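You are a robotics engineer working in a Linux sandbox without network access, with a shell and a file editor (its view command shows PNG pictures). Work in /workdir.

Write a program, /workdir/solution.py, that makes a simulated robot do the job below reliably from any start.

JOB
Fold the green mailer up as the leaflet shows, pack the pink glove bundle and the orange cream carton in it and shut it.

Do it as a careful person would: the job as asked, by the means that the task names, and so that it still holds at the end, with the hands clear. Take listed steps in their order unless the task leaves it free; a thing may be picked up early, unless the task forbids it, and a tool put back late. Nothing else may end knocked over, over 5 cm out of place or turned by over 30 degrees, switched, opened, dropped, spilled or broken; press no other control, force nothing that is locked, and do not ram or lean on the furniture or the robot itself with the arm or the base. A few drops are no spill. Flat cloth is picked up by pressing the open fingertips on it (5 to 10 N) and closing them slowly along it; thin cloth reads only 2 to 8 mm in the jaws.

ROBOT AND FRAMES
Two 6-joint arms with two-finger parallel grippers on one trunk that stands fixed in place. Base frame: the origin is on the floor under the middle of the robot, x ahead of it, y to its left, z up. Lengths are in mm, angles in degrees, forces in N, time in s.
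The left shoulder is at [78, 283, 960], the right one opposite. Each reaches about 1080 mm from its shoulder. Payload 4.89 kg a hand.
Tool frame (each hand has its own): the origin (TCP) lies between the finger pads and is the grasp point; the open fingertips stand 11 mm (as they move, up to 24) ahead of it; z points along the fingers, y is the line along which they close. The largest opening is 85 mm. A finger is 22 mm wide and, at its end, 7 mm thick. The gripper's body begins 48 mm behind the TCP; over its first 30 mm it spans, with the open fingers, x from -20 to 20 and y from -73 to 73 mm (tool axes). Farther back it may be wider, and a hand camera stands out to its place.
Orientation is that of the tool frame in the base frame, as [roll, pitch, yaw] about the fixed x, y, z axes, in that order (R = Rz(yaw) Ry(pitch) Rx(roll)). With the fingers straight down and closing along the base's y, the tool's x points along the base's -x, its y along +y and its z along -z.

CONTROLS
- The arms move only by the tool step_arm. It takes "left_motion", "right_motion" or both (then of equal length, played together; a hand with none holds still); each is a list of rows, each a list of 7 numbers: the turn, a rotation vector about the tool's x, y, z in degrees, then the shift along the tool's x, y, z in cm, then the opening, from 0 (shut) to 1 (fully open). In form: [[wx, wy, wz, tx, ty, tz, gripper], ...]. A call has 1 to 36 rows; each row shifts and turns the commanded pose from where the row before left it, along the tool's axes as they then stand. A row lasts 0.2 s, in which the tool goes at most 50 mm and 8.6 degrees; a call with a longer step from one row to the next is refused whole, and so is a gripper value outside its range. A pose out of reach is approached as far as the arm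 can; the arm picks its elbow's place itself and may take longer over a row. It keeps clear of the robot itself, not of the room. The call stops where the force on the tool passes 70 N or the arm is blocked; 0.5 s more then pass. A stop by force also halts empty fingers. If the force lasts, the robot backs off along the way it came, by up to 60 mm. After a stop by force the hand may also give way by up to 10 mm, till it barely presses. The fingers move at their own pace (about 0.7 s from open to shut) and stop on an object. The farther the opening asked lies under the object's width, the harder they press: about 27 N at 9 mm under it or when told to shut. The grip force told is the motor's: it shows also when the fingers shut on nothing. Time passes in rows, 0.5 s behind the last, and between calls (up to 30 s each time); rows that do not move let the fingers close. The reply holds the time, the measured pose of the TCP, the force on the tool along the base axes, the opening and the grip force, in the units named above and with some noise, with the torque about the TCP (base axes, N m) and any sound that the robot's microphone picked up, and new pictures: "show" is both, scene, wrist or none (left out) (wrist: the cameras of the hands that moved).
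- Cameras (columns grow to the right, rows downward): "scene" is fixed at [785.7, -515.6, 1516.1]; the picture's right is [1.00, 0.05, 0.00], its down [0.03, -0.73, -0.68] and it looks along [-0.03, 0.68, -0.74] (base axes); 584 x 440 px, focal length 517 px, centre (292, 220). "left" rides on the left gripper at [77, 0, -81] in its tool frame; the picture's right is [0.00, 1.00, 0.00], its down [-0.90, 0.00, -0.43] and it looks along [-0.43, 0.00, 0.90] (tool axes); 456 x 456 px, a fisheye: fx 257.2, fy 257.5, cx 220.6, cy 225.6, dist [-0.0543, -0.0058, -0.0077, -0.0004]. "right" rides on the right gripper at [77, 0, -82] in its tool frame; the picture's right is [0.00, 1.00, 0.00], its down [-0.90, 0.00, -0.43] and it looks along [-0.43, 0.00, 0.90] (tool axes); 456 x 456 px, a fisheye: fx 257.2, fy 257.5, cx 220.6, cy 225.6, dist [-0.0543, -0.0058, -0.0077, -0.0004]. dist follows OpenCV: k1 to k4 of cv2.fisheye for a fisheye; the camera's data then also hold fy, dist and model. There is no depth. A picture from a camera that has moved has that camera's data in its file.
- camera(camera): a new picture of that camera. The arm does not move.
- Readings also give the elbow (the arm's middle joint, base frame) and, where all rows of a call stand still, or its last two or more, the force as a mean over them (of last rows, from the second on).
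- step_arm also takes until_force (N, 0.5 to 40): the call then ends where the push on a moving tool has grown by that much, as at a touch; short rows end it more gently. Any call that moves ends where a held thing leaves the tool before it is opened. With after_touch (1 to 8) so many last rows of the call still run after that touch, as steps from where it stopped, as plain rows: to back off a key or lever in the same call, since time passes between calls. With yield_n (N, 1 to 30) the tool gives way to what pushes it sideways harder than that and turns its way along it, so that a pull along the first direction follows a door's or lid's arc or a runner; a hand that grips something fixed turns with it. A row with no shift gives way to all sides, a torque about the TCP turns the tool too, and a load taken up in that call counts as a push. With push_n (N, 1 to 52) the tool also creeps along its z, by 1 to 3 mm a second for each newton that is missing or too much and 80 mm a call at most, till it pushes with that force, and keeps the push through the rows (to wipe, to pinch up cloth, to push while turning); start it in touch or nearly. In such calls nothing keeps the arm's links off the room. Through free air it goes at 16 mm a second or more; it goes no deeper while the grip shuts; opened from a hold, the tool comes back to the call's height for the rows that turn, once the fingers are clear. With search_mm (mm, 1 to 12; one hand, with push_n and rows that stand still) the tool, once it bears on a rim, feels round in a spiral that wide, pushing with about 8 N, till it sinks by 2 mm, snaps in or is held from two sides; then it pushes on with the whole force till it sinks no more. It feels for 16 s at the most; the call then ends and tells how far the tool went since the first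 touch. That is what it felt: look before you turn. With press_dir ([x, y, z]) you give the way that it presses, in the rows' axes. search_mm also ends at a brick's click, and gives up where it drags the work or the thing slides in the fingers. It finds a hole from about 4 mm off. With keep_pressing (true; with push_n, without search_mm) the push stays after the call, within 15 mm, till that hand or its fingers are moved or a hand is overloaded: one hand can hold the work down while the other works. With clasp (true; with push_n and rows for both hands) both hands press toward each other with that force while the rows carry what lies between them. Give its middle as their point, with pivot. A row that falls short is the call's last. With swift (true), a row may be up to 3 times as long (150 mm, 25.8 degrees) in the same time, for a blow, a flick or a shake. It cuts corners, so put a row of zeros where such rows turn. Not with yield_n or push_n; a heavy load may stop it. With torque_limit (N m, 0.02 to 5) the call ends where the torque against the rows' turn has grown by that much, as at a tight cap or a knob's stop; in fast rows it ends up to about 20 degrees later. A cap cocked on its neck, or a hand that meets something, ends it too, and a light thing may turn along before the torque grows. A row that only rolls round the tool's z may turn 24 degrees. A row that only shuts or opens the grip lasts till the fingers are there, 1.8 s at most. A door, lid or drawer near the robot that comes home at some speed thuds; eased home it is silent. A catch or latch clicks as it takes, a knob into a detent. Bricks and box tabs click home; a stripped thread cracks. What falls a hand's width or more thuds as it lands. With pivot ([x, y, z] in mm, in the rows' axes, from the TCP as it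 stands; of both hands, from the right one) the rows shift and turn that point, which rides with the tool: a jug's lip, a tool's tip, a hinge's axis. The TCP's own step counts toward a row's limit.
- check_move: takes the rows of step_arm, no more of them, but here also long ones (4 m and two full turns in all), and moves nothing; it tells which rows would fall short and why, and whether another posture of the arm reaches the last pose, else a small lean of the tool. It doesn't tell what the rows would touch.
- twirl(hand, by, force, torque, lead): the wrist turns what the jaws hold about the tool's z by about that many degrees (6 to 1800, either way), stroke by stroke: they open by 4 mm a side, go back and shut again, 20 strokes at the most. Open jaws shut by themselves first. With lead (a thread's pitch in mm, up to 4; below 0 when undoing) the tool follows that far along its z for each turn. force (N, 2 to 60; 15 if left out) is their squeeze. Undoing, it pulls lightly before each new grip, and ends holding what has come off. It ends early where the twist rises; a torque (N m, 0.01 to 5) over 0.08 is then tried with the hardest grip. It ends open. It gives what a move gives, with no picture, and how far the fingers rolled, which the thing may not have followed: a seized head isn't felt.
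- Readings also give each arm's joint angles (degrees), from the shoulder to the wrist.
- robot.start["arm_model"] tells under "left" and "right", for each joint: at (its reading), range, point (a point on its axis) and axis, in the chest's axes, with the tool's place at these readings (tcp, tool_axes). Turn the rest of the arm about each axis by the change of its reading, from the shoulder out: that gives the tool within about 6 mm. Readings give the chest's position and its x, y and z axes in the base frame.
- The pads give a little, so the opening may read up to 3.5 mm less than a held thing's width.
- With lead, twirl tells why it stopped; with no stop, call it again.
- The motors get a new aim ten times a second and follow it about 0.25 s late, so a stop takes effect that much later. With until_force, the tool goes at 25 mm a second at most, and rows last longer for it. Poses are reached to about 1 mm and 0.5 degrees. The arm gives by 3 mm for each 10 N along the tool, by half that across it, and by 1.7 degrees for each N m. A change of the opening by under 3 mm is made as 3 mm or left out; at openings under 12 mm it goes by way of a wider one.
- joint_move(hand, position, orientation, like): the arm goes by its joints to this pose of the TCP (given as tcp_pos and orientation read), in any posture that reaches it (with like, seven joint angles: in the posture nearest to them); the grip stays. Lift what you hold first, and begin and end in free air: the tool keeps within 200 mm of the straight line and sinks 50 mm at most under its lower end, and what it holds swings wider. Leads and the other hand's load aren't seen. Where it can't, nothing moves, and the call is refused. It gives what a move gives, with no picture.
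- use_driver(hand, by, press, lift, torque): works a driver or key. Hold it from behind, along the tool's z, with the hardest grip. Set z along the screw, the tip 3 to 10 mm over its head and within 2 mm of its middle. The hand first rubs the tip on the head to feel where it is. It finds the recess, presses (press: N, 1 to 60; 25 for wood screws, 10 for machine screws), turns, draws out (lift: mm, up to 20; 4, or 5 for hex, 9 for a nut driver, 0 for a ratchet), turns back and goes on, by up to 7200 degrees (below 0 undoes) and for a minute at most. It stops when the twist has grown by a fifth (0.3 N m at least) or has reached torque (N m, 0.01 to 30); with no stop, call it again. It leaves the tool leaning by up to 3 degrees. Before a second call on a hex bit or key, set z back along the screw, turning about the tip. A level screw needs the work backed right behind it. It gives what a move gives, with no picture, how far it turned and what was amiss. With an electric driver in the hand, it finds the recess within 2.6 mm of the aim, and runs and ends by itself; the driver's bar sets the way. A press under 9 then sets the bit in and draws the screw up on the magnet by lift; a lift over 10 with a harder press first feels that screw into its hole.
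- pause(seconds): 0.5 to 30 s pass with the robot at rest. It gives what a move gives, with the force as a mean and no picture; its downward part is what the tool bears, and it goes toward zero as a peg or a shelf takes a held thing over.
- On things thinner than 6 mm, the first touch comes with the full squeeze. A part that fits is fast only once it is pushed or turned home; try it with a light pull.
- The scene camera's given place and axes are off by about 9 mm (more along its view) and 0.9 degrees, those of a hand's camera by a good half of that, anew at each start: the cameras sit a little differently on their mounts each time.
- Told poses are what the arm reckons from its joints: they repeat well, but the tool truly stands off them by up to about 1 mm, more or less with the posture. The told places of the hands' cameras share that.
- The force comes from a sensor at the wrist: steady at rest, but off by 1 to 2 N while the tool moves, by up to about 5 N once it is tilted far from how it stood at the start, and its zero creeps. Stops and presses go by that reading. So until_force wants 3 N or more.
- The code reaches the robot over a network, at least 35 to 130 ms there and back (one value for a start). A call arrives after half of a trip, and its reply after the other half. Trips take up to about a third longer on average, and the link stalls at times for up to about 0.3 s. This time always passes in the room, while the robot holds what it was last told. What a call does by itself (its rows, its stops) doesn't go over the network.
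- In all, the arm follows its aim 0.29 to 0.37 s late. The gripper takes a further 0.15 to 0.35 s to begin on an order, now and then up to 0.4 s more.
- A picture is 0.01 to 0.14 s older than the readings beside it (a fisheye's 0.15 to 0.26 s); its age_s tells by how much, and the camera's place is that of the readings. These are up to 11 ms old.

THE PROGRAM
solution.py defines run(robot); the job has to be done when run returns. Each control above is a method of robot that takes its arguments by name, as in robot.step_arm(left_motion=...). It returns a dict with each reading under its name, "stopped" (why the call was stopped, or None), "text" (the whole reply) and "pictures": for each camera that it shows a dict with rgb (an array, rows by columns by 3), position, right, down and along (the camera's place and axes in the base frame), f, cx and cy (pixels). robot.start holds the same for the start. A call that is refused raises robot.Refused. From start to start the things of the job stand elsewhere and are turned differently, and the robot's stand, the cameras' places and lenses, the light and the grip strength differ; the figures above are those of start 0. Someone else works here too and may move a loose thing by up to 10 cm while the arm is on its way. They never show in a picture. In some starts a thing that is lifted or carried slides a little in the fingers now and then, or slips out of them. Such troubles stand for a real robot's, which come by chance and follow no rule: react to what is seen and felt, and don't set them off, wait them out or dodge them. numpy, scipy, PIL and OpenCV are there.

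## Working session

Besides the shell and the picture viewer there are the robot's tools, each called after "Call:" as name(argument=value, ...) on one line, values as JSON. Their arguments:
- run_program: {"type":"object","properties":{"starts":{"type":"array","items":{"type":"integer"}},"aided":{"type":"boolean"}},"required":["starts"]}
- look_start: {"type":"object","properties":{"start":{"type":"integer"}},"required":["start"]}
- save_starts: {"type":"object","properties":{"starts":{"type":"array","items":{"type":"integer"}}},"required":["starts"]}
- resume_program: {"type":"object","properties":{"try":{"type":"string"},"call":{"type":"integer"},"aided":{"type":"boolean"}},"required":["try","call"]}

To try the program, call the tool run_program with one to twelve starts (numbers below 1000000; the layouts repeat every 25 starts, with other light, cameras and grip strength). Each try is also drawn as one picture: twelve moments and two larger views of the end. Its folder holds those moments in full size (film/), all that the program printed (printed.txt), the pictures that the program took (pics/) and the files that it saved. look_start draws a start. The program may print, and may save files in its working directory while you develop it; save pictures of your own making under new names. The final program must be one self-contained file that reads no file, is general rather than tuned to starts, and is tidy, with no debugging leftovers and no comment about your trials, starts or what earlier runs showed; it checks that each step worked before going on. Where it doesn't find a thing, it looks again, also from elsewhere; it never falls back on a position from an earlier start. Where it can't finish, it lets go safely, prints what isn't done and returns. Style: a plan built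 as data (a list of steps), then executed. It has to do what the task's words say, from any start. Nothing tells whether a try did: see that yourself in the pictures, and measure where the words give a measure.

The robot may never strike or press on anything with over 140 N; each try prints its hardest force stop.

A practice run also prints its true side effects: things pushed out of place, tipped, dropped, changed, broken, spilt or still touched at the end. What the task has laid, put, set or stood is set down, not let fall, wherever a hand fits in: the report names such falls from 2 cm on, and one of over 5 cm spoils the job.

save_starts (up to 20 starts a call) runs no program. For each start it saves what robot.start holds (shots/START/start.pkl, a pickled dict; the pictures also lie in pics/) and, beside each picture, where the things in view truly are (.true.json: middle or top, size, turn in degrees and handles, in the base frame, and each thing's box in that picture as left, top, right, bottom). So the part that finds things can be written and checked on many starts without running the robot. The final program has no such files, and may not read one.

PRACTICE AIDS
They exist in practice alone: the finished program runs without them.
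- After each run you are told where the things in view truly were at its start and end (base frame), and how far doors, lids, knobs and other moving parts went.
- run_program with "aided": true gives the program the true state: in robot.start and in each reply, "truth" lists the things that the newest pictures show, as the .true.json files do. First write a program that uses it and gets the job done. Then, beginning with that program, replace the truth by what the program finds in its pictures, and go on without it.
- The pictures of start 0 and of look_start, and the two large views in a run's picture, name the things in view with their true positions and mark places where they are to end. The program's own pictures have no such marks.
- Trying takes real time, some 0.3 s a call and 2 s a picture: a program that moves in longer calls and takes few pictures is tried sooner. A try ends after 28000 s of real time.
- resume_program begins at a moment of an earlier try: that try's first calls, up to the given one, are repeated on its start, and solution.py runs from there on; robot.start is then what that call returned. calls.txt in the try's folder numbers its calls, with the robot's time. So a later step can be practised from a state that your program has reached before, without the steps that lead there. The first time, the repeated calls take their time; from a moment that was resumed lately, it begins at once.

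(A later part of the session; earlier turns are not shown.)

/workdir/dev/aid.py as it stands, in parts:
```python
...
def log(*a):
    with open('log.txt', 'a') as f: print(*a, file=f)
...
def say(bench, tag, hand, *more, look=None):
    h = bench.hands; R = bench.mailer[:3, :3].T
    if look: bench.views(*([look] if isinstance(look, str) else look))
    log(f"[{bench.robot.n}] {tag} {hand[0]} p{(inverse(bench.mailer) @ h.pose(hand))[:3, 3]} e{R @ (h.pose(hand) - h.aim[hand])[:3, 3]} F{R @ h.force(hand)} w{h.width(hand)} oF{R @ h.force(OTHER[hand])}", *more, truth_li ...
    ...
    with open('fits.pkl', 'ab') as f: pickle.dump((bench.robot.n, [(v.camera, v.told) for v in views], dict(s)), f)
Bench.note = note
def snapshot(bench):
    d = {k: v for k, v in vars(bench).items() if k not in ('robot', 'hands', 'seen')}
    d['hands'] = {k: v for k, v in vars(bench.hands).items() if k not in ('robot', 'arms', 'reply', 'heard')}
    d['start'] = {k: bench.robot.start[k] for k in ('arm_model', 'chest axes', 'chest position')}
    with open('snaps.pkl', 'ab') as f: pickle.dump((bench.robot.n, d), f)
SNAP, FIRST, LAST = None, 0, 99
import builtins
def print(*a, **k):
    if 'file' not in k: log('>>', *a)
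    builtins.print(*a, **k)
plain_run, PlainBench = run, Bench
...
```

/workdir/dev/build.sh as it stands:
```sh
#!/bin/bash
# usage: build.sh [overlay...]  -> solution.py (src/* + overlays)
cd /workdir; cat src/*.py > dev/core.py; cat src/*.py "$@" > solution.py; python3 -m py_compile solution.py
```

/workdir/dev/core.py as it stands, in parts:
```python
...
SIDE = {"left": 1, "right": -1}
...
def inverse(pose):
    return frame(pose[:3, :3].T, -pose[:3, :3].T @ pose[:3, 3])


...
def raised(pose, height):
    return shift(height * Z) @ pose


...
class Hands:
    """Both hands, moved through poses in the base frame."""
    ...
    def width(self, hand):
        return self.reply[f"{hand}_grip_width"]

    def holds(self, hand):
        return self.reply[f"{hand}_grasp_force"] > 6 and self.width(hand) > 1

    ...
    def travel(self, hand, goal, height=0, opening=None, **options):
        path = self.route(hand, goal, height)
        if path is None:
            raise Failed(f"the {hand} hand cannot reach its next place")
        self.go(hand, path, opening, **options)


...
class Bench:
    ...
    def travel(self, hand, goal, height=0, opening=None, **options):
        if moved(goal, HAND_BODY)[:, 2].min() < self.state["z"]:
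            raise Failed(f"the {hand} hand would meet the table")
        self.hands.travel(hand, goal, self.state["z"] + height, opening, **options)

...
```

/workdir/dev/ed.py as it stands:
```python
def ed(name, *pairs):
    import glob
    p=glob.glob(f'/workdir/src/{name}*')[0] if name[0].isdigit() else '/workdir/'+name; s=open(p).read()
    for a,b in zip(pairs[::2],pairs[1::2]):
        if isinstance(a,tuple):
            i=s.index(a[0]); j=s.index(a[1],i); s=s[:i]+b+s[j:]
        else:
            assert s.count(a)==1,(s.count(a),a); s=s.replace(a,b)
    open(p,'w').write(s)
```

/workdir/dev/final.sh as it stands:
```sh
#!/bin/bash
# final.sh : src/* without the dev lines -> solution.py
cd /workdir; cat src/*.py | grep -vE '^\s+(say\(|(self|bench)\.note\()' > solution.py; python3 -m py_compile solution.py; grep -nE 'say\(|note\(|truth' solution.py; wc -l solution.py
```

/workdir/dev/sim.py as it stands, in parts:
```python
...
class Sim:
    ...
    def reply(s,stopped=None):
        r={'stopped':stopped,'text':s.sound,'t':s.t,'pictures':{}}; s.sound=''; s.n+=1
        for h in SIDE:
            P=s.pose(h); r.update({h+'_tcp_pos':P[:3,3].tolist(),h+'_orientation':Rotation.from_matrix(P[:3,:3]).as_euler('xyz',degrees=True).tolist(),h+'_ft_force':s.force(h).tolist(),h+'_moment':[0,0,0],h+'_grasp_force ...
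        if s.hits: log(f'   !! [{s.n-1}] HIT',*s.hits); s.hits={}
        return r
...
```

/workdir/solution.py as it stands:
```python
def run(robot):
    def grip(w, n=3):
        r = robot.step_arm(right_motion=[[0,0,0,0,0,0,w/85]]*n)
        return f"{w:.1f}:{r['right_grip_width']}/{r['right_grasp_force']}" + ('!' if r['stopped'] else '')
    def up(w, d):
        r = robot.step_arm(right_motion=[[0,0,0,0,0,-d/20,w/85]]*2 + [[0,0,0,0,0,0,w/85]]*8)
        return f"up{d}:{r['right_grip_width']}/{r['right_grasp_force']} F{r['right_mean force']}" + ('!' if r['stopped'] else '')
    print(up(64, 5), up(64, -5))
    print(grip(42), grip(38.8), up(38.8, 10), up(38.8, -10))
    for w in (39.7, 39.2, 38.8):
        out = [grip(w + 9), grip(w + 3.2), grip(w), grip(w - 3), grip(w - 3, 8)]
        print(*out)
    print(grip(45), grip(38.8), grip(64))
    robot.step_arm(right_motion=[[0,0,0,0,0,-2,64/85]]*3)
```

Call:
resume_program(try="038_start147", call=376)

```text
start 147: the program ran to its end; ended at 774 s after 25 calls; force stops 0; side effects: none; picture: runs/042_start147/film.png
truly, at the start (base frame, mm): green mailer middle [484.0, -318.0, 731.0], turned -84.0 degrees; pink glove bundle middle [469.0, -625.0, 743.0], turned -90.0 degrees; green mailer inside top [488.0, -317.0, 733.0], turned -84.0 degrees; orange cream carton middle [609.0, -625.0, 743.0], turned -90.0 degrees; stock card middle [240.0, -917.0, 851.0], turned -176.0 degrees; rubber stamp middle [280.0, -1117.0, 889.0], turned 180.0 degrees; green mailer left inner wall middle [463.0, -130.0, 731.0], turned to 0.0 degrees (shut 90.0, open 0.0); small blue tray middle [539.0, -625.0, 734.0], turned -90.0 degrees; green mailer left wall top middle [467.0, -164.0, 731.0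], turned to 0.0 degrees (shut 90.0, open 0.0); green mailer left back ear middle [558.0, -199.0, 731.0], turned to 0.0 degrees (shut 90.0, open 0.0); green mailer left lid wing middle [646.0, -199.0, 731.0], turned to 0.0 degrees (shut 90.0, open 0.0); green mailer left outer wall middle [470.0, -198.0, 731.0], turned to -0.0 degrees (shut 90.0, open 0.0); green mailer right inner wall middle [505.0, -506.0, 731.0], turned to 0.0 degrees (shut 90.0, open 0.0); green mailer left front ear middle [385.0, -218.0, 731.0], turned to -0.0 degrees (shut 90.0, open 0.0); green mailer right front ear middle [410.0, -437.0, 731.0], turned to -0.0 degrees (shut 90.0, open 0.0); green mailer right wall top middle [501.0, -472.0, 731.0], turned to 0.0 degrees (shut 90.0, open 0.0)
truly, at the end (base frame, mm): green mailer middle [513.0, -16.0, 731.0], turned -91.0 degrees; pink glove bundle middle [512.0, -21.0, 742.0], turned 0.0 degrees; green mailer inside top [517.0, -16.0, 733.0], turned -91.0 degrees; orange cream carton middle [609.0, -626.0, 743.0], turned -90.0 degrees; small blue tray middle [539.0, -625.0, 734.0], turned -90.0 degrees; green mailer left lid wing middle [572.0, 58.0, 854.0], turned to 92.3 degrees (shut 90.0, open 0.0); green mailer left wall top middle [515.0, 69.0, 794.0], turned to 93.1 degrees (shut 90.0, open 0.0); green mailer left outer wall middle [516.0, 72.0, 763.0], turned to 89.6 degrees (shut 90.0, open 0.0); green mailer left inner wall middle [515.0, 65.0, 763.0], turned to 86.2 degrees (shut 90.0, open 0.0); green mailer tuck flap middle [598.0, -19.0, 921.0], turned to 51.3 degrees (shut 90.0, open 0.0); green mailer lid middle [591.0, -18.0, 846.0], turned to -20.5 degrees (shut 90.0, open 0.0); green mailer front wall middle [456.0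, -15.0, 763.0], turned to 89.2 degrees (shut 90.0, open 0.0); green mailer back wall middle [570.0, -18.0, 763.0], turned to 88.8 degrees (shut 90.0, open 0.0); green mailer right lid wing middle [568.0, -93.0, 854.0], turned to 94.3 degrees (shut 90.0, open 0.0); green mailer right wall top middle [511.0, -102.0, 794.0], turned to 91.9 degrees (shut 90.0, open 0.0); green mailer right inner wall middle [511.0, -98.0, 763.0], turned to 87.5 degrees (shut 90.0, open 0.0)
truly, parts that move: green mailer left inner wall turns from 90 (shut) to 0 (open) degrees: 0 at the start, 0 to 86.2 on the way, 86.2 at the end; green mailer left wall top turns from 90 (shut) to 0 (open) degrees: 0 at the start, 0 to 93.1 on the way, 93.1 at the end; green mailer left back ear turns from 90 (shut) to 0 (open) degrees: 0 at the start, 0 to 0 on the way, 0 at the end; green mailer left lid wing turns from 90 (shut) to 0 (open) degrees: 0 at the start, 0 to 92.3 on the way, 92.3 at the end; green mailer left outer wall turns from 90 (shut) to 0 (open) degrees: -0 at the start, -0 to 89.6 on the way, 89.6 at the end; green mailer right inner wall turns from 90 (shut) to 0 (open) degrees: 0 at the start, 0 to 87.5 on the way, 87.5 at the end; green mailer left front ear turns from 90 (shut) to 0 (open) degrees: -0 at the start, -0 to -0 on the way, -0 at the end; green mailer right front ear turns from 90 (shut) to 0 (open) degrees: -0 at the start, -0 to -0 on the way, -0 at the end
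up5:64.3/0.0 F[0.95, 0.24, 0.2] up-5:64.3/0.1 F[0.98, 0.34, 0.13]
42.0:42.2/0.2 38.8:40.0/1.4 up10:40.0/1.8 F[0.95, 0.52, -0.82] up-10:40.0/2.0 F[0.12, 0.42, 0.82]
48.7:48.6/0.0 42.9:42.9/0.0 39.7:40.0/0.6 36.7:38.7/10.7 36.7:38.7/10.4
48.2:48.3/0.1 42.4:42.2/0.1 39.2:40.0/1.2 36.2:38.7/12.2 36.2:38.7/12.3
47.8:48.3/0.0 42.0:42.2/0.0 38.8:39.7/1.1 35.8:38.7/11.4 35.8:38.7/11.6
45.0:45.1/0.0 38.8:39.7/1.2 64.0:64.6/0.1
```

```bash
cd /workdir
PYTHONPATH=dev python3 - <<'E'
from ed import ed
ed('40', '''    def holds(self, hand):
        return self.reply[f"{hand}_grasp_force"] > 6 and self.width(hand) > 1
''', '''    def holds(self, hand, force=6):
        return self.reply[f"{hand}_grasp_force"] > force and self.width(hand) > 1
''',
'''    def press(self, hand, force, path=(), **options):''', '''    def take(self, hand, widths):
        """Grip a frail thing of about one of these widths. The jaws bite if they meet it well before their aim."""
        for opening in np.add.outer(widths, np.arange(3, -4, -0.6)).flat:
            self.grip(hand, opening + 4)    # they make no small steps
            self.grip(hand, opening)
            if self.holds(hand, 0.9):
                break
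        for _ in range(3):
            if not self.holds(hand):
                self.grip(hand, self.opening[hand] - 3)

    def press(self, hand, force, path=(), **options):''')
ed('70', '''    for opening in range(good.width - 2, good.height - 6, -3):
        hands.grip(hand, opening)
        if hands.holds(hand):
            break
    say(bench, "gripped", hand, hands.reply[f"{hand}_grasp_force"])
''', '''    hands.take(hand, (good.width, good.height))
    say(bench, "gripped", hand, hands.reply[f"{hand}_grasp_force"], round(hands.opening[hand], 1))
''',
'''    bench.hands.travel(hand, path[0], path[0][2, 3], laden=True)
''', '''    beside = SIDE[side] * (inverse(bench.mailer) @ bench.hands.aim[hand])[1, 3] > 165
    entry = raised(path[0], -40 * beside)       # it stays low while the box is not in the way
    bench.hands.travel(hand, entry, entry[2, 3], laden=True)
''')
E
python3 - <<'E'
p='/workdir/dev/aid.py'; s=open(p).read()
s=s.replace("Bench.note = note\n", """Bench.note = note
plain_take = Hands.take
def take(self, hand, widths):
    out, grip = [], self.grip
    def spy(hand, opening):
        grip(hand, opening); out.append(f"{opening:.1f}:{self.width(hand)}/{self.reply[hand + '_grasp_force']}")
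    self.grip = spy
    try: plain_take(self, hand, widths)
    finally: del self.grip; log('take', *[o for i, o in enumerate(out) if i % 2 or i > len(out) - 3])
Hands.take = take
""")
open(p,'w').write(s)
E
grep -n "holds\|grasp_force\|def grip\|\.grip" dev/dry.py | head; dev/build.sh dev/aid.py; timeout 500 python3 dev/dry.py 1 4 10 13 17 | cut -c1-150
```

```text
41:            r.update({h+'_tcp_pos':s.cmd[h][:3,3],h+'_orientation':Rotation.from_matrix(s.cmd[h][:3,:3]).as_euler('xyz',degrees=True),h+'_ft_force':[0,0,push_n],h+'_grasp_force':20,h+'_grip_width':s.w[h] or (3 if h in s.bench.grasps else 9.5),h+'_joint angles':np.insert(s.q[h],2,0)})
1 (695,221 i112) p:r30 (spot 103,107) p:r0 drag o:r38 (spot 96,98) o:r0 | #3llow=814@slip_under:1030 #12rlow=808@hold_down:826 #15rlow=808@hold_down:8
4 (643,166 i136) drag p:r38 (spot 125,113) p:r0 o:r38 (spot 125,113) o:r0 | #3llow=814@slip_under:1030
10 (496,-4 i160) p:r0 o:r0 | #1lplate=48@raise_front_wall:980 #3llow=814@slip_under:1030
13 (593,109 i160) p:r0 o:r15 (spot 179,107) o:r0 | #3llow=814@slip_under:1030
17 (663,253 i112) p:r15 (spot 91,85) p:r0 drag o:r38 (spot 86,80) o:r0 | #3llow=814@slip_under:1030 #12rlow=801@hold_down:826 #15rlow=801@hold_down:82
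```

Call:
run_program(starts=[147,141,120,111,66,30,135,41], aided=true)

```text
start 147: the program ran to its end; ended at 854 s after 453 calls; force stops 0; side effects: none; picture: runs/043_start147/film.png
truly, at the start (base frame, mm): green mailer middle [484.0, -318.0, 731.0], turned -84.0 degrees; pink glove bundle middle [469.0, -625.0, 743.0], turned -90.0 degrees; green mailer inside top [488.0, -317.0, 733.0], turned -84.0 degrees; orange cream carton middle [609.0, -625.0, 743.0], turned -90.0 degrees; stock card middle [240.0, -917.0, 851.0], turned -176.0 degrees; rubber stamp middle [280.0, -1117.0, 889.0], turned 180.0 degrees; green mailer left inner wall middle [463.0, -130.0, 731.0], turned to 0.0 degrees (shut 90.0, open 0.0); small blue tray middle [539.0, -625.0, 734.0], turned -90.0 degrees; green mailer left wall top middle [467.0, -164.0, 731.0], turned to 0.0 degrees (shut 90.0, open 0.0); green mailer left back ear middle [558.0, -199.0, 731.0], turned to 0.0 degrees (shut 90.0, open 0.0); green mailer left lid wing middle [646.0, -199.0, 731.0], turned to 0.0 degrees (shut 90.0, open 0.0); green mailer left outer wall middle [470.0, -198.0, 731.0], turned to -0.0 degrees (shut 90.0, open 0.0); green mailer right inner wall middle [505.0, -506.0, 731.0], turned to 0.0 degrees (shut 90.0, open 0.0); green mailer left front ear middle [385.0, -218.0, 731.0], turned to -0.0 degrees (shut 90.0, open 0.0); green mailer right front ear middle [410.0, -437.0, 731.0], turned to -0.0 degrees (shut 90.0, open 0.0); green mailer right wall top middle [501.0, -472.0, 731.0], turned to 0.0 degrees (shut 90.0, open 0.0)
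truly, at the end (base frame, mm): green mailer right wall top middle [515.0, -104.0, 794.0], turned to 91.9 degrees (shut 90.0, open 0.0); green mailer left wall top middle [517.0, 67.0, 794.0], turned to 93.6 degrees (shut 90.0, open 0.0); green mailer right outer wall middle [515.0, -107.0, 763.0], turned to 89.6 degrees (shut 90.0, open 0.0); green mailer left outer wall middle [517.0, 70.0, 763.0], turned to 89.6 degrees (shut 90.0, open 0.0); green mailer right lid wing middle [516.0, -94.0, 769.0], turned to 94.4 degrees (shut 90.0, open 0.0); green mailer left lid wing middle [518.0, 58.0, 769.0], turned to 92.1 degrees (shut 90.0, open 0.0); green mailer right inner wall middle [515.0, -100.0, 763.0], turned to 87.5 degrees (shut 90.0, open 0.0); green mailer left inner wall middle [517.0, 63.0, 763.0], turned to 85.7 degrees (shut 90.0, open 0.0); green mailer lid middle [517.0, -19.0, 792.0], turned to 91.2 degrees (shut 90.0, open 0.0); green mailer front wall middle [459.0, -18.0, 763.0], turned to 89.3 degrees (shut 90.0, open 0.0); green mailer back wall middle [572.0, -19.0, 763.0], turned to 91.0 degrees (shut 90.0, open 0.0)
truly, parts that move: green mailer left inner wall turns from 90 (shut) to 0 (open) degrees: 0 at the start, 0 to 110 on the way, 85.7 at the end; green mailer left wall top turns from 90 (shut) to 0 (open) degrees: 0 at the start, 0 to 98.1 on the way, 93.6 at the end; green mailer left back ear turns from 90 (shut) to 0 (open) degrees: 0 at the start, -0.6 to 154.8 on the way, 89.8 at the end; green mailer left lid wing turns from 90 (shut) to 0 (open) degrees: 0 at the start, 0 to 154.5 on the way, 92.1 at the end; green mailer left outer wall turns from 90 (shut) to 0 (open) degrees: -0 at the start, -0 to 90.5 on the way, 89.6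 at the end; green mailer right inner wall turns from 90 (shut) to 0 (open) degrees: 0 at the start, 0 to 106.6 on the way, 87.5 at the end; green mailer left front ear turns from 90 (shut) to 0 (open) degrees: -0 at the start, -23.1 to 154.9 on the way, 89.8 at the end; green mailer right front ear turns from 90 (shut) to 0 (open) degrees: -0 at the start, -23.1 to 159 on the way, 89.5 at the end
The mailer is folded, packed and shut.

start 141: the program ran to its end; ended at 898 s after 488 calls; force stops 0; side effects: none; picture: runs/043_start141/film.png
truly, at the start (base frame, mm): green mailer middle [737.0, 233.0, 731.0], turned -57.0 degrees; pink glove bundle middle [921.0, -48.0, 743.0], turned -44.0 degrees; green mailer inside top [740.0, 235.0, 733.0], turned -57.0 degrees; orange cream carton middle [1017.0, 53.0, 743.0], turned -44.0 degrees; green mailer left inner wall middle [635.0, 392.0, 731.0], turned to 0.0 degrees (shut 90.0, open 0.0); green mailer left wall top middle [653.0, 364.0, 731.0], turned to 0.0 degrees (shut 90.0, open 0.0); green mailer left outer wall middle [672.0, 334.0, 731.0], turned to -0.0 degrees (shut 90.0, open 0.0); green mailer left front ear middle [604.0, 279.0, 731.0], turned to -0.0 degrees (shut 90.0, open 0.0); green mailer left back ear middle [750.0, 373.0, 731.0], turned to 0.0 degrees (shut 90.0, open 0.0); green mailer front wall middle [663.0, 186.0, 731.0], turned to 0.0 degrees (shut 90.0, open 0.0); green mailer back wall middle [811.0, 281.0, 731.0], turned to -0.0 degrees (shut 90.0, open 0.0); green mailer left lid wing middle [830.0, 412.0, 731.0], turned to 0.0 degrees (shut 90.0, open 0.0); green mailer lid middle [884.0, 327.0, 731.0], turned to -0.0 degrees (shut 90.0, open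 0.0); green mailer right front ear middle [723.0, 94.0, 731.0], turned to -0.0 degrees (shut 90.0, open 0.0); green mailer right outer wall middle [801.0, 132.0, 731.0], turned to -0.0 degrees (shut 90.0, open 0.0); green mailer right back ear middle [869.0, 187.0, 731.0], turned to 0.0 degrees (shut 90.0, open 0.0)
truly, at the end (base frame, mm): green mailer right wall top middle [669.0, 96.0, 794.0], turned to 92.7 degrees (shut 90.0, open 0.0); green mailer left wall top middle [669.0, 266.0, 794.0], turned to 93.6 degrees (shut 90.0, open 0.0); green mailer right outer wall middle [669.0, 93.0, 763.0], turned to 89.6 degrees (shut 90.0, open 0.0); green mailer left outer wall middle [669.0, 270.0, 763.0], turned to 89.6 degrees (shut 90.0, open 0.0); green mailer right lid wing middle [670.0, 105.0, 769.0], turned to 92.6 degrees (shut 90.0, open 0.0); green mailer left lid wing middle [670.0, 258.0, 769.0], turned to 90.8 degrees (shut 90.0, open 0.0); green mailer right inner wall middle [669.0, 100.0, 763.0], turned to 86.6 degrees (shut 90.0, open 0.0); green mailer left inner wall middle [669.0, 263.0, 763.0], turned to 85.7 degrees (shut 90.0, open 0.0); green mailer lid middle [669.0, 181.0, 792.0], turned to 91.3 degrees (shut 90.0, open 0.0); green mailer front wall middle [612.0, 182.0, 763.0], turned to 89.3 degrees (shut 90.0, open 0.0); green mailer back wall middle [725.0, 181.0, 763.0], turned to 91.0 degrees (shut 90.0, open 0.0); small blue tray middle [969.0, 2.0, 734.0], turned -44.0 degrees; mailer leaflet middle [1014.0, 537.0, 863.0], turned -47.0 degrees
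truly, parts that move: green mailer left inner wall turns from 90 (shut) to 0 (open) degrees: 0 at the start, 0 to 109.7 on the way, 85.7 at the end; green mailer left wall top turns from 90 (shut) to 0 (open) degrees: 0 at the start, 0 to 97.7 on the way, 93.6 at the end; green mailer left outer wall turns from 90 (shut) to 0 (open) degrees: -0 at the start, -0 to 90.5 on the way, 89.6 at the end; green mailer left front ear turns from 90 (shut) to 0 (open) degrees: -0 at the start, -21.6 to 159.1 on the way, 89.5 at the end; green mailer left back ear turns from 90 (shut) to 0 (open) degrees: 0 at the start, -2.2 to 150.4 on the way, 89.5 at the end; green mailer front wall turns from 90 (shut) to 0 (open) degrees: 0 at the start, 0 to 144.2 on the way, 89.3 at the end; green mailer back wall turns from 90 (shut) to 0 (open) degrees: -0 at the start, -0 to 136.1 on the way, 91 at the end; green mailer left lid wing turns from 90 (shut) to 0 (open) degrees: 0 at the start, 0 to 152.4 on the way, 90.8 at the end
The mailer is folded, packed and shut.

start 120: the program ran to its end; ended at 829 s after 461 calls; force stops 0; side effects: none; picture: runs/043_start120/film.png
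truly, at the start (base frame, mm): green mailer middle [638.0, 139.0, 731.0], turned -63.0 degrees; pink glove bundle middle [899.0, -100.0, 743.0], turned -46.0 degrees; green mailer inside top [641.0, 140.0, 733.0], turned -63.0 degrees; orange cream carton middle [1000.0, -3.0, 743.0], turned -46.0 degrees; green mailer left lid wing middle [749.0, 307.0, 731.0], turned to 0.0 degrees (shut 90.0, open 0.0); green mailer left back ear middle [666.0, 276.0, 731.0], turned to 0.0 degrees (shut 90.0, open 0.0); green mailer left inner wall middle [553.0, 308.0, 731.0], turned to 0.0 degrees (shut 90.0, open 0.0); green mailer left wall top middle [568.0, 277.0, 731.0], turned to 0.0 degrees (shut 90.0, open 0.0); green mailer left outer wall middle [584.0, 246.0, 731.0], turned to -0.0 degrees (shut 90.0, open 0.0); green mailer lid middle [793.0, 217.0, 731.0], turned to -0.0 degrees (shut 90.0, open 0.0); green mailer back wall middle [716.0, 178.0, 731.0], turned to -0.0 degrees (shut 90.0, open 0.0); green mailer tuck flap middle [867.0, 254.0, 731.0], turned to -0.0 degrees (shut 90.0, open 0.0); green mailer right front ear middle [610.0, 1.0, 731.0], turned to -0.0 degrees (shut 90.0, open 0.0); green mailer right inner wall middle [722.0, -30.0, 731.0], turned to 0.0 degrees (shut 90.0, open 0.0); green mailer left front ear middle [511.0, 198.0, 731.0], turned to -0.0 degrees (shut 90.0, open 0.0); green mailer right wall top middle [707.0, 0.0, 731.0], turned to 0.0 degrees (shut 90.0, open 0.0)
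truly, at the end (base frame, mm): green mailer left wall top middle [661.0, 241.0, 794.0], turned to 93.0 degrees (shut 90.0, open 0.0); green mailer right wall top middle [660.0, 71.0, 794.0], turned to 93.4 degrees (shut 90.0, open 0.0); green mailer left outer wall middle [661.0, 245.0, 763.0], turned to 89.6 degrees (shut 90.0, open 0.0); green mailer right outer wall middle [660.0, 68.0, 763.0], turned to 89.6 degrees (shut 90.0, open 0.0); green mailer left lid wing middle [662.0, 233.0, 769.0], turned to 91.5 degrees (shut 90.0, open 0.0); green mailer right lid wing middle [661.0, 80.0, 769.0], turned to 93.3 degrees (shut 90.0, open 0.0); green mailer left inner wall middle [661.0, 238.0, 763.0], turned to 86.4 degrees (shut 90.0, open 0.0); green mailer right inner wall middle [660.0, 75.0, 763.0], turned to 85.9 degrees (shut 90.0, open 0.0); green mailer lid middle [661.0, 156.0, 792.0], turned to 91.2 degrees (shut 90.0, open 0.0); green mailer front wall middle [604.0, 157.0, 763.0], turned to 89.3 degrees (shut 90.0, open 0.0); green mailer back wall middle [717.0, 156.0, 763.0], turned to 91.1 degrees (shut 90.0, open 0.0); small blue tray middle [949.0, -52.0, 734.0], turned -46.0 degrees; mailer leaflet middle [1082.0, 414.0, 863.0], turned -46.0 degrees
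truly, parts that move: green mailer left lid wing turns from 90 (shut) to 0 (open) degrees: 0 at the start, 0 to 153.5 on the way, 91.5 at the end; green mailer left back ear turns from 90 (shut) to 0 (open) degrees: 0 at the start, -1.8 to 153.9 on the way, 89.5 at the end; green mailer left inner wall turns from 90 (shut) to 0 (open) degrees: 0 at the start, 0 to 110.2 on the way, 86.4 at the end; green mailer left wall top turns from 90 (shut) to 0 (open) degrees: 0 at the start, 0 to 97.9 on the way, 93 at the end; green mailer left outer wall turns from 90 (shut) to 0 (open) degrees: -0 at the start, -0 to 90.4 on the way, 89.6 at the end; green mailer lid turns from 90 (shut) to 0 (open) degrees: -0 at the start, -44.4 to 91.2 on the way, 91.2 at the end; green mailer back wall turns from 90 (shut) to 0 (open) degrees: -0 at the start, -0 to 135.5 on the way, 91.1 at the end; green mailer tuck flap turns from 90 (shut) to 0 (open) degrees: -0 at the start, -0.1 to 116.3 on the way, 88.4 at the end
The mailer is folded, packed and shut.

start 111: the program ran to its end; ended at 848 s after 456 calls; force stops 0; side effects: none; picture: runs/043_start111/film.png
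truly, at the start (base frame, mm): green mailer middle [660.0, 149.0, 731.0], turned -62.0 degrees; pink glove bundle middle [916.0, -117.0, 743.0], turned -38.0 degrees; green mailer inside top [663.0, 151.0, 733.0], turned -62.0 degrees; orange cream carton middle [1003.0, -7.0, 743.0], turned -38.0 degrees; stock card middle [924.0, -444.0, 851.0], turned -131.0 degrees; green mailer left front ear middle [531.0, 205.0, 731.0], turned to -0.0 degrees (shut 90.0, open 0.0); green mailer left wall top middle [587.0, 286.0, 731.0], turned to 0.0 degrees (shut 90.0, open 0.0); green mailer left inner wall middle [570.0, 316.0, 731.0], turned to 0.0 degrees (shut 90.0, open 0.0); green mailer left outer wall middle [603.0, 255.0, 731.0], turned to -0.0 degrees (shut 90.0, open 0.0); green mailer front wall middle [582.0, 108.0, 731.0], turned to 0.0 degrees (shut 90.0, open 0.0); green mailer right inner wall middle [749.0, -18.0, 731.0], turned to 0.0 degrees (shut 90.0, open 0.0); green mailer left back ear middle [684.0, 287.0, 731.0], turned to 0.0 degrees (shut 90.0, open 0.0); green mailer right wall top middle [733.0, 13.0, 731.0], turned to 0.0 degrees (shut 90.0, open 0.0); green mailer right front ear middle [635.0, 11.0, 731.0], turned to -0.0 degrees (shut 90.0, open 0.0); small blue tray middle [960.0, -62.0, 734.0], turned -38.0 degrees; dust cloth middle [730.0, -683.0, 851.0], its own corners [[733.0, -516.0, 851.0], [567.0, -686.0, 852.0], [724.0, -842.0, 851.0], [890.0, -672.0, 851.0]], 100% lying open
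truly, at the end (base frame, mm): green mailer left wall top middle [637.0, 259.0, 794.0], turned to 93.6 degrees (shut 90.0, open 0.0); green mailer right wall top middle [641.0, 89.0, 794.0], turned to 92.7 degrees (shut 90.0, open 0.0); green mailer left outer wall middle [637.0, 263.0, 763.0], turned to 89.6 degrees (shut 90.0, open 0.0); green mailer right outer wall middle [641.0, 86.0, 763.0], turned to 89.6 degrees (shut 90.0, open 0.0); green mailer left lid wing middle [638.0, 250.0, 769.0], turned to 91.9 degrees (shut 90.0, open 0.0); green mailer left inner wall middle [637.0, 255.0, 763.0], turned to 85.8 degrees (shut 90.0, open 0.0); green mailer right lid wing middle [642.0, 98.0, 769.0], turned to 93.2 degrees (shut 90.0, open 0.0); green mailer right inner wall middle [641.0, 93.0, 763.0], turned to 86.6 degrees (shut 90.0, open 0.0); green mailer lid middle [639.0, 174.0, 792.0], turned to 91.2 degrees (shut 90.0, open 0.0); green mailer front wall middle [582.0, 173.0, 763.0], turned to 89.3 degrees (shut 90.0, open 0.0); green mailer back wall middle [695.0, 175.0, 763.0], turned to 91.1 degrees (shut 90.0, open 0.0); small blue tray middle [960.0, -62.0, 734.0], turned -38.0 degrees
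truly, parts that move: green mailer left front ear turns from 90 (shut) to 0 (open) degrees: -0 at the start, -21.2 to 161 on the way, 89.5 at the end; green mailer left wall top turns from 90 (shut) to 0 (open) degrees: 0 at the start, 0 to 97.2 on the way, 93.6 at the end; green mailer left inner wall turns from 90 (shut) to 0 (open) degrees: 0 at the start, 0 to 110.7 on the way, 85.8 at the end; green mailer left outer wall turns from 90 (shut) to 0 (open) degrees: -0 at the start, -0 to 90.5 on the way, 89.6 at the end; green mailer front wall turns from 90 (shut) to 0 (open) degrees: 0 at the start, 0 to 144 on the way, 89.3 at the end; green mailer right inner wall turns from 90 (shut) to 0 (open) degrees: 0 at the start, 0 to 108.4 on the way, 86.6 at the end; green mailer left back ear turns from 90 (shut) to 0 (open) degrees: 0 at the start, -1.7 to 150.3 on the way, 89.5 at the end; green mailer right wall top turns from 90 (shut) to 0 (open) degrees: 0 at the start, 0 to 99.1 on the way, 92.7 at the end
The mailer is folded, packed and shut.

start 66: the program ran to its end; ended at 907 s after 488 calls; force stops 0; side effects: none; picture: runs/043_start66/film.png
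truly, at the start (base frame, mm): green mailer middle [737.0, 233.0, 731.0], turned -57.0 degrees; pink glove bundle middle [921.0, -48.0, 743.0], turned -44.0 degrees; green mailer inside top [740.0, 235.0, 733.0], turned -57.0 degrees; orange cream carton middle [1017.0, 53.0, 743.0], turned -44.0 degrees; green mailer left front ear middle [604.0, 279.0, 731.0], turned to -0.0 degrees (shut 90.0, open 0.0); green mailer left inner wall middle [635.0, 393.0, 731.0], turned to 0.0 degrees (shut 90.0, open 0.0); green mailer left wall top middle [653.0, 364.0, 731.0], turned to 0.0 degrees (shut 90.0, open 0.0); green mailer left outer wall middle [672.0, 334.0, 731.0], turned to -0.0 degrees (shut 90.0, open 0.0); green mailer right front ear middle [723.0, 94.0, 731.0], turned to -0.0 degrees (shut 90.0, open 0.0); green mailer front wall middle [663.0, 186.0, 731.0], turned to 0.0 degrees (shut 90.0, open 0.0); green mailer right inner wall middle [839.0, 74.0, 731.0], turned to 0.0 degrees (shut 90.0, open 0.0); green mailer left back ear middle [750.0, 373.0, 731.0], turned to 0.0 degrees (shut 90.0, open 0.0); green mailer right wall top middle [820.0, 103.0, 731.0], turned to 0.0 degrees (shut 90.0, open 0.0); green mailer right outer wall middle [801.0, 132.0, 731.0], turned to -0.0 degrees (shut 90.0, open 0.0); stock card middle [960.0, -408.0, 851.0], turned -131.0 degrees
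truly, at the end (base frame, mm): green mailer left wall top middle [668.0, 279.0, 794.0], turned to 93.4 degrees (shut 90.0, open 0.0); green mailer right wall top middle [672.0, 109.0, 794.0], turned to 91.3 degrees (shut 90.0, open 0.0); green mailer left outer wall middle [668.0, 282.0, 763.0], turned to 89.6 degrees (shut 90.0, open 0.0); green mailer right outer wall middle [672.0, 105.0, 763.0], turned to 89.6 degrees (shut 90.0, open 0.0); green mailer left lid wing middle [670.0, 270.0, 769.0], turned to 91.6 degrees (shut 90.0, open 0.0); green mailer right lid wing middle [673.0, 119.0, 769.0], turned to 94.9 degrees (shut 90.0, open 0.0); green mailer left inner wall middle [669.0, 275.0, 763.0], turned to 86.0 degrees (shut 90.0, open 0.0); green mailer right inner wall middle [672.0, 113.0, 763.0], turned to 88.1 degrees (shut 90.0, open 0.0); green mailer lid middle [671.0, 194.0, 792.0], turned to 91.3 degrees (shut 90.0, open 0.0); green mailer front wall middle [613.0, 193.0, 763.0], turned to 89.3 degrees (shut 90.0, open 0.0); green mailer back wall middle [726.0, 195.0, 763.0], turned to 91.0 degrees (shut 90.0, open 0.0); small blue tray middle [969.0, 2.0, 734.0], turned -43.0 degrees; mailer leaflet middle [1014.0, 538.0, 863.0], turned -47.0 degrees
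truly, parts that move: green mailer left front ear turns from 90 (shut) to 0 (open) degrees: -0 at the start, -23.4 to 154.6 on the way, 89.5 at the end; green mailer left inner wall turns from 90 (shut) to 0 (open) degrees: 0 at the start, 0 to 110.5 on the way, 86 at the end; green mailer left wall top turns from 90 (shut) to 0 (open) degrees: 0 at the start, 0 to 96.3 on the way, 93.4 at the end; green mailer left outer wall turns from 90 (shut) to 0 (open) degrees: -0 at the start, -0 to 90.5 on the way, 89.6 at the end; green mailer right front ear turns from 90 (shut) to 0 (open) degrees: -0 at the start, -23.4 to 158.9 on the way, 89.5 at the end; green mailer front wall turns from 90 (shut) to 0 (open) degrees: 0 at the start, 0 to 144.8 on the way, 89.3 at the end; green mailer right inner wall turns from 90 (shut) to 0 (open) degrees: 0 at the start, 0 to 107.1 on the way, 88.1 at the end; green mailer left back ear turns from 90 (shut) to 0 (open) degrees: 0 at the start, -1.7 to 153.8 on the way, 89.5 at the end
The mailer is folded, packed and shut.

start 30: the program ran to its end; ended at 885 s after 505 calls; force stops 0; side effects: none; picture: runs/043_start30/film.png
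truly, at the start (base frame, mm): green mailer middle [700.0, 96.0, 731.0], turned -55.0 degrees; pink glove bundle middle [1071.0, -181.0, 743.0], turned 44.0 degrees; green mailer inside top [703.0, 99.0, 733.0], turned -55.0 degrees; orange cream carton middle [974.0, -81.0, 743.0], turned 44.0 degrees; green mailer left outer wall middle [631.0, 195.0, 731.0], turned to -0.0 degrees (shut 90.0, open 0.0); green mailer left wall top middle [611.0, 223.0, 731.0], turned to 0.0 degrees (shut 90.0, open 0.0); green mailer left inner wall middle [591.0, 251.0, 731.0], turned to 0.0 degrees (shut 90.0, open 0.0); green mailer left back ear middle [708.0, 236.0, 731.0], turned to 0.0 degrees (shut 90.0, open 0.0); green mailer left front ear middle [566.0, 137.0, 731.0], turned to -0.0 degrees (shut 90.0, open 0.0); green mailer back wall middle [772.0, 147.0, 731.0], turned to -0.0 degrees (shut 90.0, open 0.0); green mailer front wall middle [628.0, 46.0, 731.0], turned to 0.0 degrees (shut 90.0, open 0.0); green mailer left lid wing middle [786.0, 278.0, 731.0], turned to 0.0 degrees (shut 90.0, open 0.0); green mailer lid middle [843.0, 196.0, 731.0], turned to -0.0 degrees (shut 90.0, open 0.0); green mailer right outer wall middle [768.0, -2.0, 731.0], turned to -0.0 degrees (shut 90.0, open 0.0); green mailer right back ear middle [834.0, 56.0, 731.0], turned to 0.0 degrees (shut 90.0, open 0.0); green mailer right front ear middle [691.0, -44.0, 731.0], turned to -0.0 degrees (shut 90.0, open 0.0)
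truly, at the end (base frame, mm): green mailer right wall top middle [656.0, 69.0, 794.0], turned to 92.8 degrees (shut 90.0, open 0.0); green mailer left wall top middle [664.0, 239.0, 794.0], turned to 93.5 degrees (shut 90.0, open 0.0); green mailer right outer wall middle [656.0, 65.0, 763.0], turned to 89.6 degrees (shut 90.0, open 0.0); green mailer right lid wing middle [657.0, 77.0, 769.0], turned to 91.6 degrees (shut 90.0, open 0.0); green mailer left outer wall middle [664.0, 242.0, 763.0], turned to 89.6 degrees (shut 90.0, open 0.0); green mailer right inner wall middle [656.0, 72.0, 763.0], turned to 86.6 degrees (shut 90.0, open 0.0); green mailer left lid wing middle [664.0, 231.0, 769.0], turned to 89.0 degrees (shut 90.0, open 0.0); green mailer left inner wall middle [663.0, 235.0, 763.0], turned to 85.9 degrees (shut 90.0, open 0.0); green mailer lid middle [660.0, 154.0, 792.0], turned to 91.2 degrees (shut 90.0, open 0.0); green mailer front wall middle [603.0, 156.0, 763.0], turned to 89.3 degrees (shut 90.0, open 0.0); green mailer back wall middle [716.0, 151.0, 763.0], turned to 91.1 degrees (shut 90.0, open 0.0); small blue tray middle [987.0, -144.0, 734.0], turned 40.0 degrees
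truly, parts that move: green mailer left outer wall turns from 90 (shut) to 0 (open) degrees: -0 at the start, -0 to 90.3 on the way, 89.6 at the end; green mailer left wall top turns from 90 (shut) to 0 (open) degrees: 0 at the start, 0 to 95.8 on the way, 93.5 at the end; green mailer left inner wall turns from 90 (shut) to 0 (open) degrees: 0 at the start, 0 to 110.3 on the way, 85.9 at the end; green mailer left back ear turns from 90 (shut) to 0 (open) degrees: 0 at the start, -1.8 to 154 on the way, 89.5 at the end; green mailer left front ear turns from 90 (shut) to 0 (open) degrees: -0 at the start, -22.3 to 158.2 on the way, 89.5 at the end; green mailer back wall turns from 90 (shut) to 0 (open) degrees: -0 at the start, -0 to 135.7 on the way, 91.1 at the end; green mailer front wall turns from 90 (shut) to 0 (open) degrees: 0 at the start, 0 to 144.4 on the way, 89.3 at the end; green mailer left lid wing turns from 90 (shut) to 0 (open) degrees: 0 at the start, 0 to 148 on the way, 89 at the end
The mailer is folded, packed and shut.

start 135: the program ran to its end; ended at 857 s after 448 calls; force stops 0; side effects: none; picture: runs/043_start135/film.png
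truly, at the start (base frame, mm): green mailer middle [491.0, -284.0, 731.0], turned -139.0 degrees; pink glove bundle middle [490.0, -647.0, 743.0], turned 168.0 degrees; green mailer inside top [493.0, -287.0, 733.0], turned -139.0 degrees; orange cream carton middle [460.0, -784.0, 743.0], turned 168.0 degrees; stock card middle [240.0, -967.0, 851.0], turned -176.0 degrees; rubber stamp middle [280.0, -1167.0, 889.0], turned 180.0 degrees; dust cloth middle [-67.0, -999.0, 851.0], its own corners [[54.0, -882.0, 851.0], [-184.0, -886.0, 852.0], [-183.0, -1107.0, 851.0], [55.0, -1104.0, 851.0]], 100% lying open; green mailer left front ear middle [517.0, -146.0, 731.0], turned to -0.0 degrees (shut 90.0, open 0.0); green mailer front wall middle [433.0, -217.0, 731.0], turned to 0.0 degrees (shut 90.0, open 0.0); green mailer left outer wall middle [581.0, -206.0, 731.0], turned to -0.0 degrees (shut 90.0, open 0.0); green mailer left wall top middle [608.0, -183.0, 731.0], turned to 0.0 degrees (shut 90.0, open 0.0); green mailer left inner wall middle [634.0, -160.0, 731.0], turned to 0.0 degrees (shut 90.0, open 0.0); green mailer right front ear middle [351.0, -290.0, 731.0], turned to -0.0 degrees (shut 90.0, open 0.0); top chest drawer middle [-50.0, -1013.0, 724.0], slid to 0.0 (shut 0.0, open 313.0); green mailer left back ear middle [630.0, -278.0, 731.0], turned to 0.0 degrees (shut 90.0, open 0.0); green mailer back wall middle [548.0, -351.0, 731.0], turned to -0.0 degrees (shut 90.0, open 0.0)
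truly, at the end (base frame, mm): green mailer right wall top middle [509.0, -88.0, 794.0], turned to 93.3 degrees (shut 90.0, open 0.0); green mailer left wall top middle [519.0, 82.0, 794.0], turned to 92.3 degrees (shut 90.0, open 0.0); green mailer right outer wall middle [509.0, -91.0, 763.0], turned to 89.6 degrees (shut 90.0, open 0.0); green mailer right lid wing middle [511.0, -79.0, 769.0], turned to 92.0 degrees (shut 90.0, open 0.0); green mailer left outer wall middle [519.0, 86.0, 763.0], turned to 89.6 degrees (shut 90.0, open 0.0); green mailer right inner wall middle [509.0, -84.0, 763.0], turned to 86.0 degrees (shut 90.0, open 0.0); green mailer left lid wing middle [520.0, 73.0, 769.0], turned to 92.8 degrees (shut 90.0, open 0.0); green mailer left inner wall middle [519.0, 78.0, 763.0], turned to 87.0 degrees (shut 90.0, open 0.0); green mailer lid middle [515.0, -3.0, 792.0], turned to 91.3 degrees (shut 90.0, open 0.0); green mailer front wall middle [457.0, 0.0, 763.0], turned to 89.3 degrees (shut 90.0, open 0.0); green mailer back wall middle [570.0, -6.0, 763.0], turned to 91.0 degrees (shut 90.0, open 0.0)
truly, parts that move: green mailer left front ear turns from 90 (shut) to 0 (open) degrees: -0 at the start, -25.2 to 155.3 on the way, 89.6 at the end; green mailer front wall turns from 90 (shut) to 0 (open) degrees: 0 at the start, 0 to 145.4 on the way, 89.3 at the end; green mailer left outer wall turns from 90 (shut) to 0 (open) degrees: -0 at the start, -0 to 90.5 on the way, 89.6 at the end; green mailer left wall top turns from 90 (shut) to 0 (open) degrees: 0 at the start, 0 to 94.9 on the way, 92.3 at the end; green mailer left inner wall turns from 90 (shut) to 0 (open) degrees: 0 at the start, 0 to 110.2 on the way, 87 at the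 end; green mailer right front ear turns from 90 (shut) to 0 (open) degrees: -0 at the start, -25.2 to 161.9 on the way, 89.5 at the end; top chest drawer slides from 0 (shut) to 313 (open) mm: 0 at the start, 0 to 0 on the way, 0 at the end; green mailer left back ear turns from 90 (shut) to 0 (open) degrees: 0 at the start, -1.5 to 161.3 on the way, 89.6 at the end
The mailer is folded, packed and shut.

start 41: the program ran to its end; ended at 872 s after 487 calls; force stops 0; side effects: none; picture: runs/043_start41/film.png
truly, at the start (base frame, mm): green mailer middle [737.0, 233.0, 731.0], turned -57.0 degrees; pink glove bundle middle [921.0, -48.0, 743.0], turned -44.0 degrees; green mailer inside top [740.0, 235.0, 733.0], turned -57.0 degrees; orange cream carton middle [1017.0, 53.0, 743.0], turned -44.0 degrees; green mailer left front ear middle [604.0, 279.0, 731.0], turned to -0.0 degrees (shut 90.0, open 0.0); green mailer left wall top middle [653.0, 364.0, 731.0], turned to 0.0 degrees (shut 90.0, open 0.0); green mailer left inner wall middle [635.0, 392.0, 731.0], turned to 0.0 degrees (shut 90.0, open 0.0); green mailer left outer wall middle [672.0, 334.0, 731.0], turned to -0.0 degrees (shut 90.0, open 0.0); green mailer front wall middle [663.0, 186.0, 731.0], turned to 0.0 degrees (shut 90.0, open 0.0); green mailer left back ear middle [750.0, 373.0, 731.0], turned to 0.0 degrees (shut 90.0, open 0.0); green mailer back wall middle [811.0, 281.0, 731.0], turned to -0.0 degrees (shut 90.0, open 0.0); green mailer left lid wing middle [830.0, 412.0, 731.0], turned to 0.0 degrees (shut 90.0, open 0.0); green mailer right front ear middle [723.0, 94.0, 731.0], turned to -0.0 degrees (shut 90.0, open 0.0); green mailer right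 outer wall middle [801.0, 132.0, 731.0], turned to -0.0 degrees (shut 90.0, open 0.0); green mailer lid middle [884.0, 327.0, 731.0], turned to -0.0 degrees (shut 90.0, open 0.0); green mailer right back ear middle [869.0, 187.0, 731.0], turned to 0.0 degrees (shut 90.0, open 0.0)
truly, at the end (base frame, mm): green mailer left wall top middle [673.0, 266.0, 794.0], turned to 93.3 degrees (shut 90.0, open 0.0); green mailer right wall top middle [670.0, 95.0, 794.0], turned to 93.7 degrees (shut 90.0, open 0.0); green mailer left outer wall middle [673.0, 269.0, 763.0], turned to 89.6 degrees (shut 90.0, open 0.0); green mailer right outer wall middle [670.0, 92.0, 763.0], turned to 89.6 degrees (shut 90.0, open 0.0); green mailer left lid wing middle [674.0, 258.0, 769.0], turned to 90.1 degrees (shut 90.0, open 0.0); green mailer right lid wing middle [671.0, 104.0, 769.0], turned to 91.1 degrees (shut 90.0, open 0.0); green mailer left inner wall middle [673.0, 262.0, 763.0], turned to 86.0 degrees (shut 90.0, open 0.0); green mailer right inner wall middle [670.0, 99.0, 763.0], turned to 85.7 degrees (shut 90.0, open 0.0); green mailer lid middle [672.0, 181.0, 792.0], turned to 91.2 degrees (shut 90.0, open 0.0); green mailer front wall middle [615.0, 182.0, 763.0], turned to 89.3 degrees (shut 90.0, open 0.0); green mailer back wall middle [727.0, 180.0, 763.0], turned to 91.1 degrees (shut 90.0, open 0.0); small blue tray middle [969.0, 2.0, 734.0], turned -44.0 degrees; mailer leaflet middle [1014.0, 537.0, 863.0], turned -47.0 degrees
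truly, parts that move: green mailer left front ear turns from 90 (shut) to 0 (open) degrees: -0 at the start, -19.9 to 156.9 on the way, 89.5 at the end; green mailer left wall top turns from 90 (shut) to 0 (open) degrees: 0 at the start, 0 to 97.7 on the way, 93.3 at the end; green mailer left inner wall turns from 90 (shut) to 0 (open) degrees: 0 at the start, 0 to 109.6 on the way, 86 at the end; green mailer left outer wall turns from 90 (shut) to 0 (open) degrees: -0 at the start, -0 to 90.5 on the way, 89.6 at the end; green mailer front wall turns from 90 (shut) to 0 (open) degrees: 0 at the start, 0 to 143.5 on the way, 89.3 at the end; green mailer left back ear turns from 90 (shut) to 0 (open) degrees: 0 at the start, -1.7 to 151.8 on the way, 89.5 at the end; green mailer back wall turns from 90 (shut) to 0 (open) degrees: -0 at the start, -0 to 135.7 on the way, 91.1 at the end; green mailer left lid wing turns from 90 (shut) to 0 (open) degrees: 0 at the start, 0 to 151.1 on the way, 90.1 at the end
The mailer is folded, packed and shut.
```

```bash
cd /workdir; cp -r src bak/src_ctx8b; for d in runs/043*; do echo "${d#runs/???_start}: "; grep -E '^take|row 3.*left the tool' $d/log.txt | awk '{ if ($1=="take") { s=""; for(i=(NF>5?NF-4:2);i<=NF;i++) s=s" "$i; print "  " s } else print "  LEFT" $1 }'; done
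```

```text
111: 
  LEFT[24]
   53.2:53.2/0.0 52.6:52.4/0.1 52.0:52.4/0.0 51.4:52.1/2.3 48.4:52.1/18.5
   41.2:41.2/0.0 40.6:41.2/0.1 40.0:40.0/0.1 39.4:40.0/2.2 36.4:39.2/14.3
   41.2:41.2/0.1 40.6:40.3/0.0 40.0:40.3/0.0 39.4:40.0/2.0 36.4:39.2/15.3
120: 
  LEFT[24]
   53.2:53.0/0.0 52.6:52.4/0.0 52.0:52.4/0.0 51.4:52.0/1.5 48.4:52.0/18.2
   43.0:43.2/0.0 42.4:42.2/0.1 41.8:42.5/0.1 41.2:41.5/1.0 38.2:39.4/6.7
   40.6:40.8/0.1 40.0:40.1/0.0 39.4:40.1/0.0 38.8:39.4/2.2 35.8:38.8/14.7
135: 
   52.6:52.4/0.6 52.0:52.4/0.0 51.4:52.0/0.8 50.8:52.0/1.8 47.8:52.0/15.3
   41.2:41.6/0.1 40.6:40.4/0.2 40.0:40.4/0.0 39.4:40.0/1.1 36.4:39.2/7.9
141: 
  LEFT[25]
   53.2:53.0/0.1 52.6:52.4/0.3 52.0:52.4/0.1 51.4:52.0/1.8 48.4:52.0/16.2
   53.2:53.0/0.1 52.6:53.0/0.1 52.0:52.0/0.2 51.4:52.0/2.7 48.4:52.0/18.6
   42.4:42.5/0.1 41.8:42.5/0.1 41.2:41.1/0.4 40.6:41.1/1.5 37.6:40.5/10.3
   41.2:41.1/0.1 40.6:40.5/0.1 40.0:40.5/0.0 39.4:40.1/1.6 36.4:39.1/10.5
147: 
  LEFT[26]
  LEFT[39]
   53.2:53.1/0.1 52.6:52.5/0.1 52.0:52.5/0.0 51.4:51.8/2.1 48.4:51.8/19.8
   41.2:41.3/0.1 40.6:41.3/0.0 40.0:40.3/0.4 39.4:40.0/1.0 36.4:39.0/10.5
30: 
  LEFT[24]
   54.4:54.4/0.1 53.8:54.4/0.0 53.2:53.2/0.0 52.6:53.2/1.7 49.6:52.8/18.8
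   53.2:53.6/0.1 52.6:52.8/0.0 52.0:52.8/0.1 51.4:52.0/1.1 48.4:52.0/17.8
  LEFT[417]
   42.4:41.2/0.5 41.8:40.4/0.1 41.2:40.0/1.1 38.2:39.2/3.6 35.2:38.4/16.1
   40.6:40.8/0.2 40.0:40.0/0.1 39.4:40.0/0.1 38.8:39.6/2.1 35.8:38.4/13.9
41: 
  LEFT[25]
   53.2:53.1/0.0 52.6:52.5/0.0 52.0:52.5/0.1 51.4:51.9/1.0 48.4:51.9/14.7
   53.2:53.1/0.1 52.6:53.1/0.0 52.0:52.5/0.1 51.4:51.9/1.4 48.4:51.9/14.8
   42.4:42.3/0.2 41.8:42.3/0.1 41.2:41.5/0.9 40.6:41.2/2.0 37.6:40.3/9.9
   41.2:41.5/0.1 40.6:40.3/0.0 40.0:40.3/0.0 39.4:40.0/1.0 36.4:39.1/10.3
66: 
  LEFT[25]
   55.0:55.3/0.1 54.4:52.8/0.5 53.8:53.6/0.2 53.2:52.1/3.6 50.2:52.1/7.9
   53.2:53.2/0.1 52.6:53.2/0.1 52.0:52.1/0.1 51.4:52.1/2.6 48.4:52.1/17.9
   41.2:41.2/0.1 40.6:41.2/0.0 40.0:40.1/0.0 39.4:40.1/1.5 36.4:39.1/13.0
   41.2:41.2/0.1 40.6:40.5/0.0 40.0:40.5/0.1 39.4:40.1/1.7 36.4:38.8/14.1
```

```bash
cd /workdir; ls runs/038_start138/film | head -3; ls runs/038_start138/pics | head -3; python3 - <<'E'
from PIL import Image
import glob
f=sorted(glob.glob('/workdir/runs/038_start138/film/*.png'))[0]
im=Image.open(f); print(im.size)
w,h=im.size
im.crop((int(w*0.65),0,w,int(h*0.66))).rotate(38,expand=True,resample=Image.BICUBIC).resize((1000,1040),Image.LANCZOS).save('/workdir/tmp/leaflet8.png')
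E
dev/final.sh; awk 'length>120{print FILENAME": "FNR": "length}' solution.py; python3 -m pyflakes solution.py 2>&1 | head
```

```text
00_0s.png
01_69s.png
02_192s.png
000_left.json
000_left.png
000_right.json
(640, 400)
1498 solution.py
solution.py: 273: 121
solution.py: 580: 122
solution.py: 943: 129
solution.py: 983: 121
solution.py: 1147: 123
solution.py: 1157: 122
solution.py: 1199: 122
python3.13: No module named pyflakes
```

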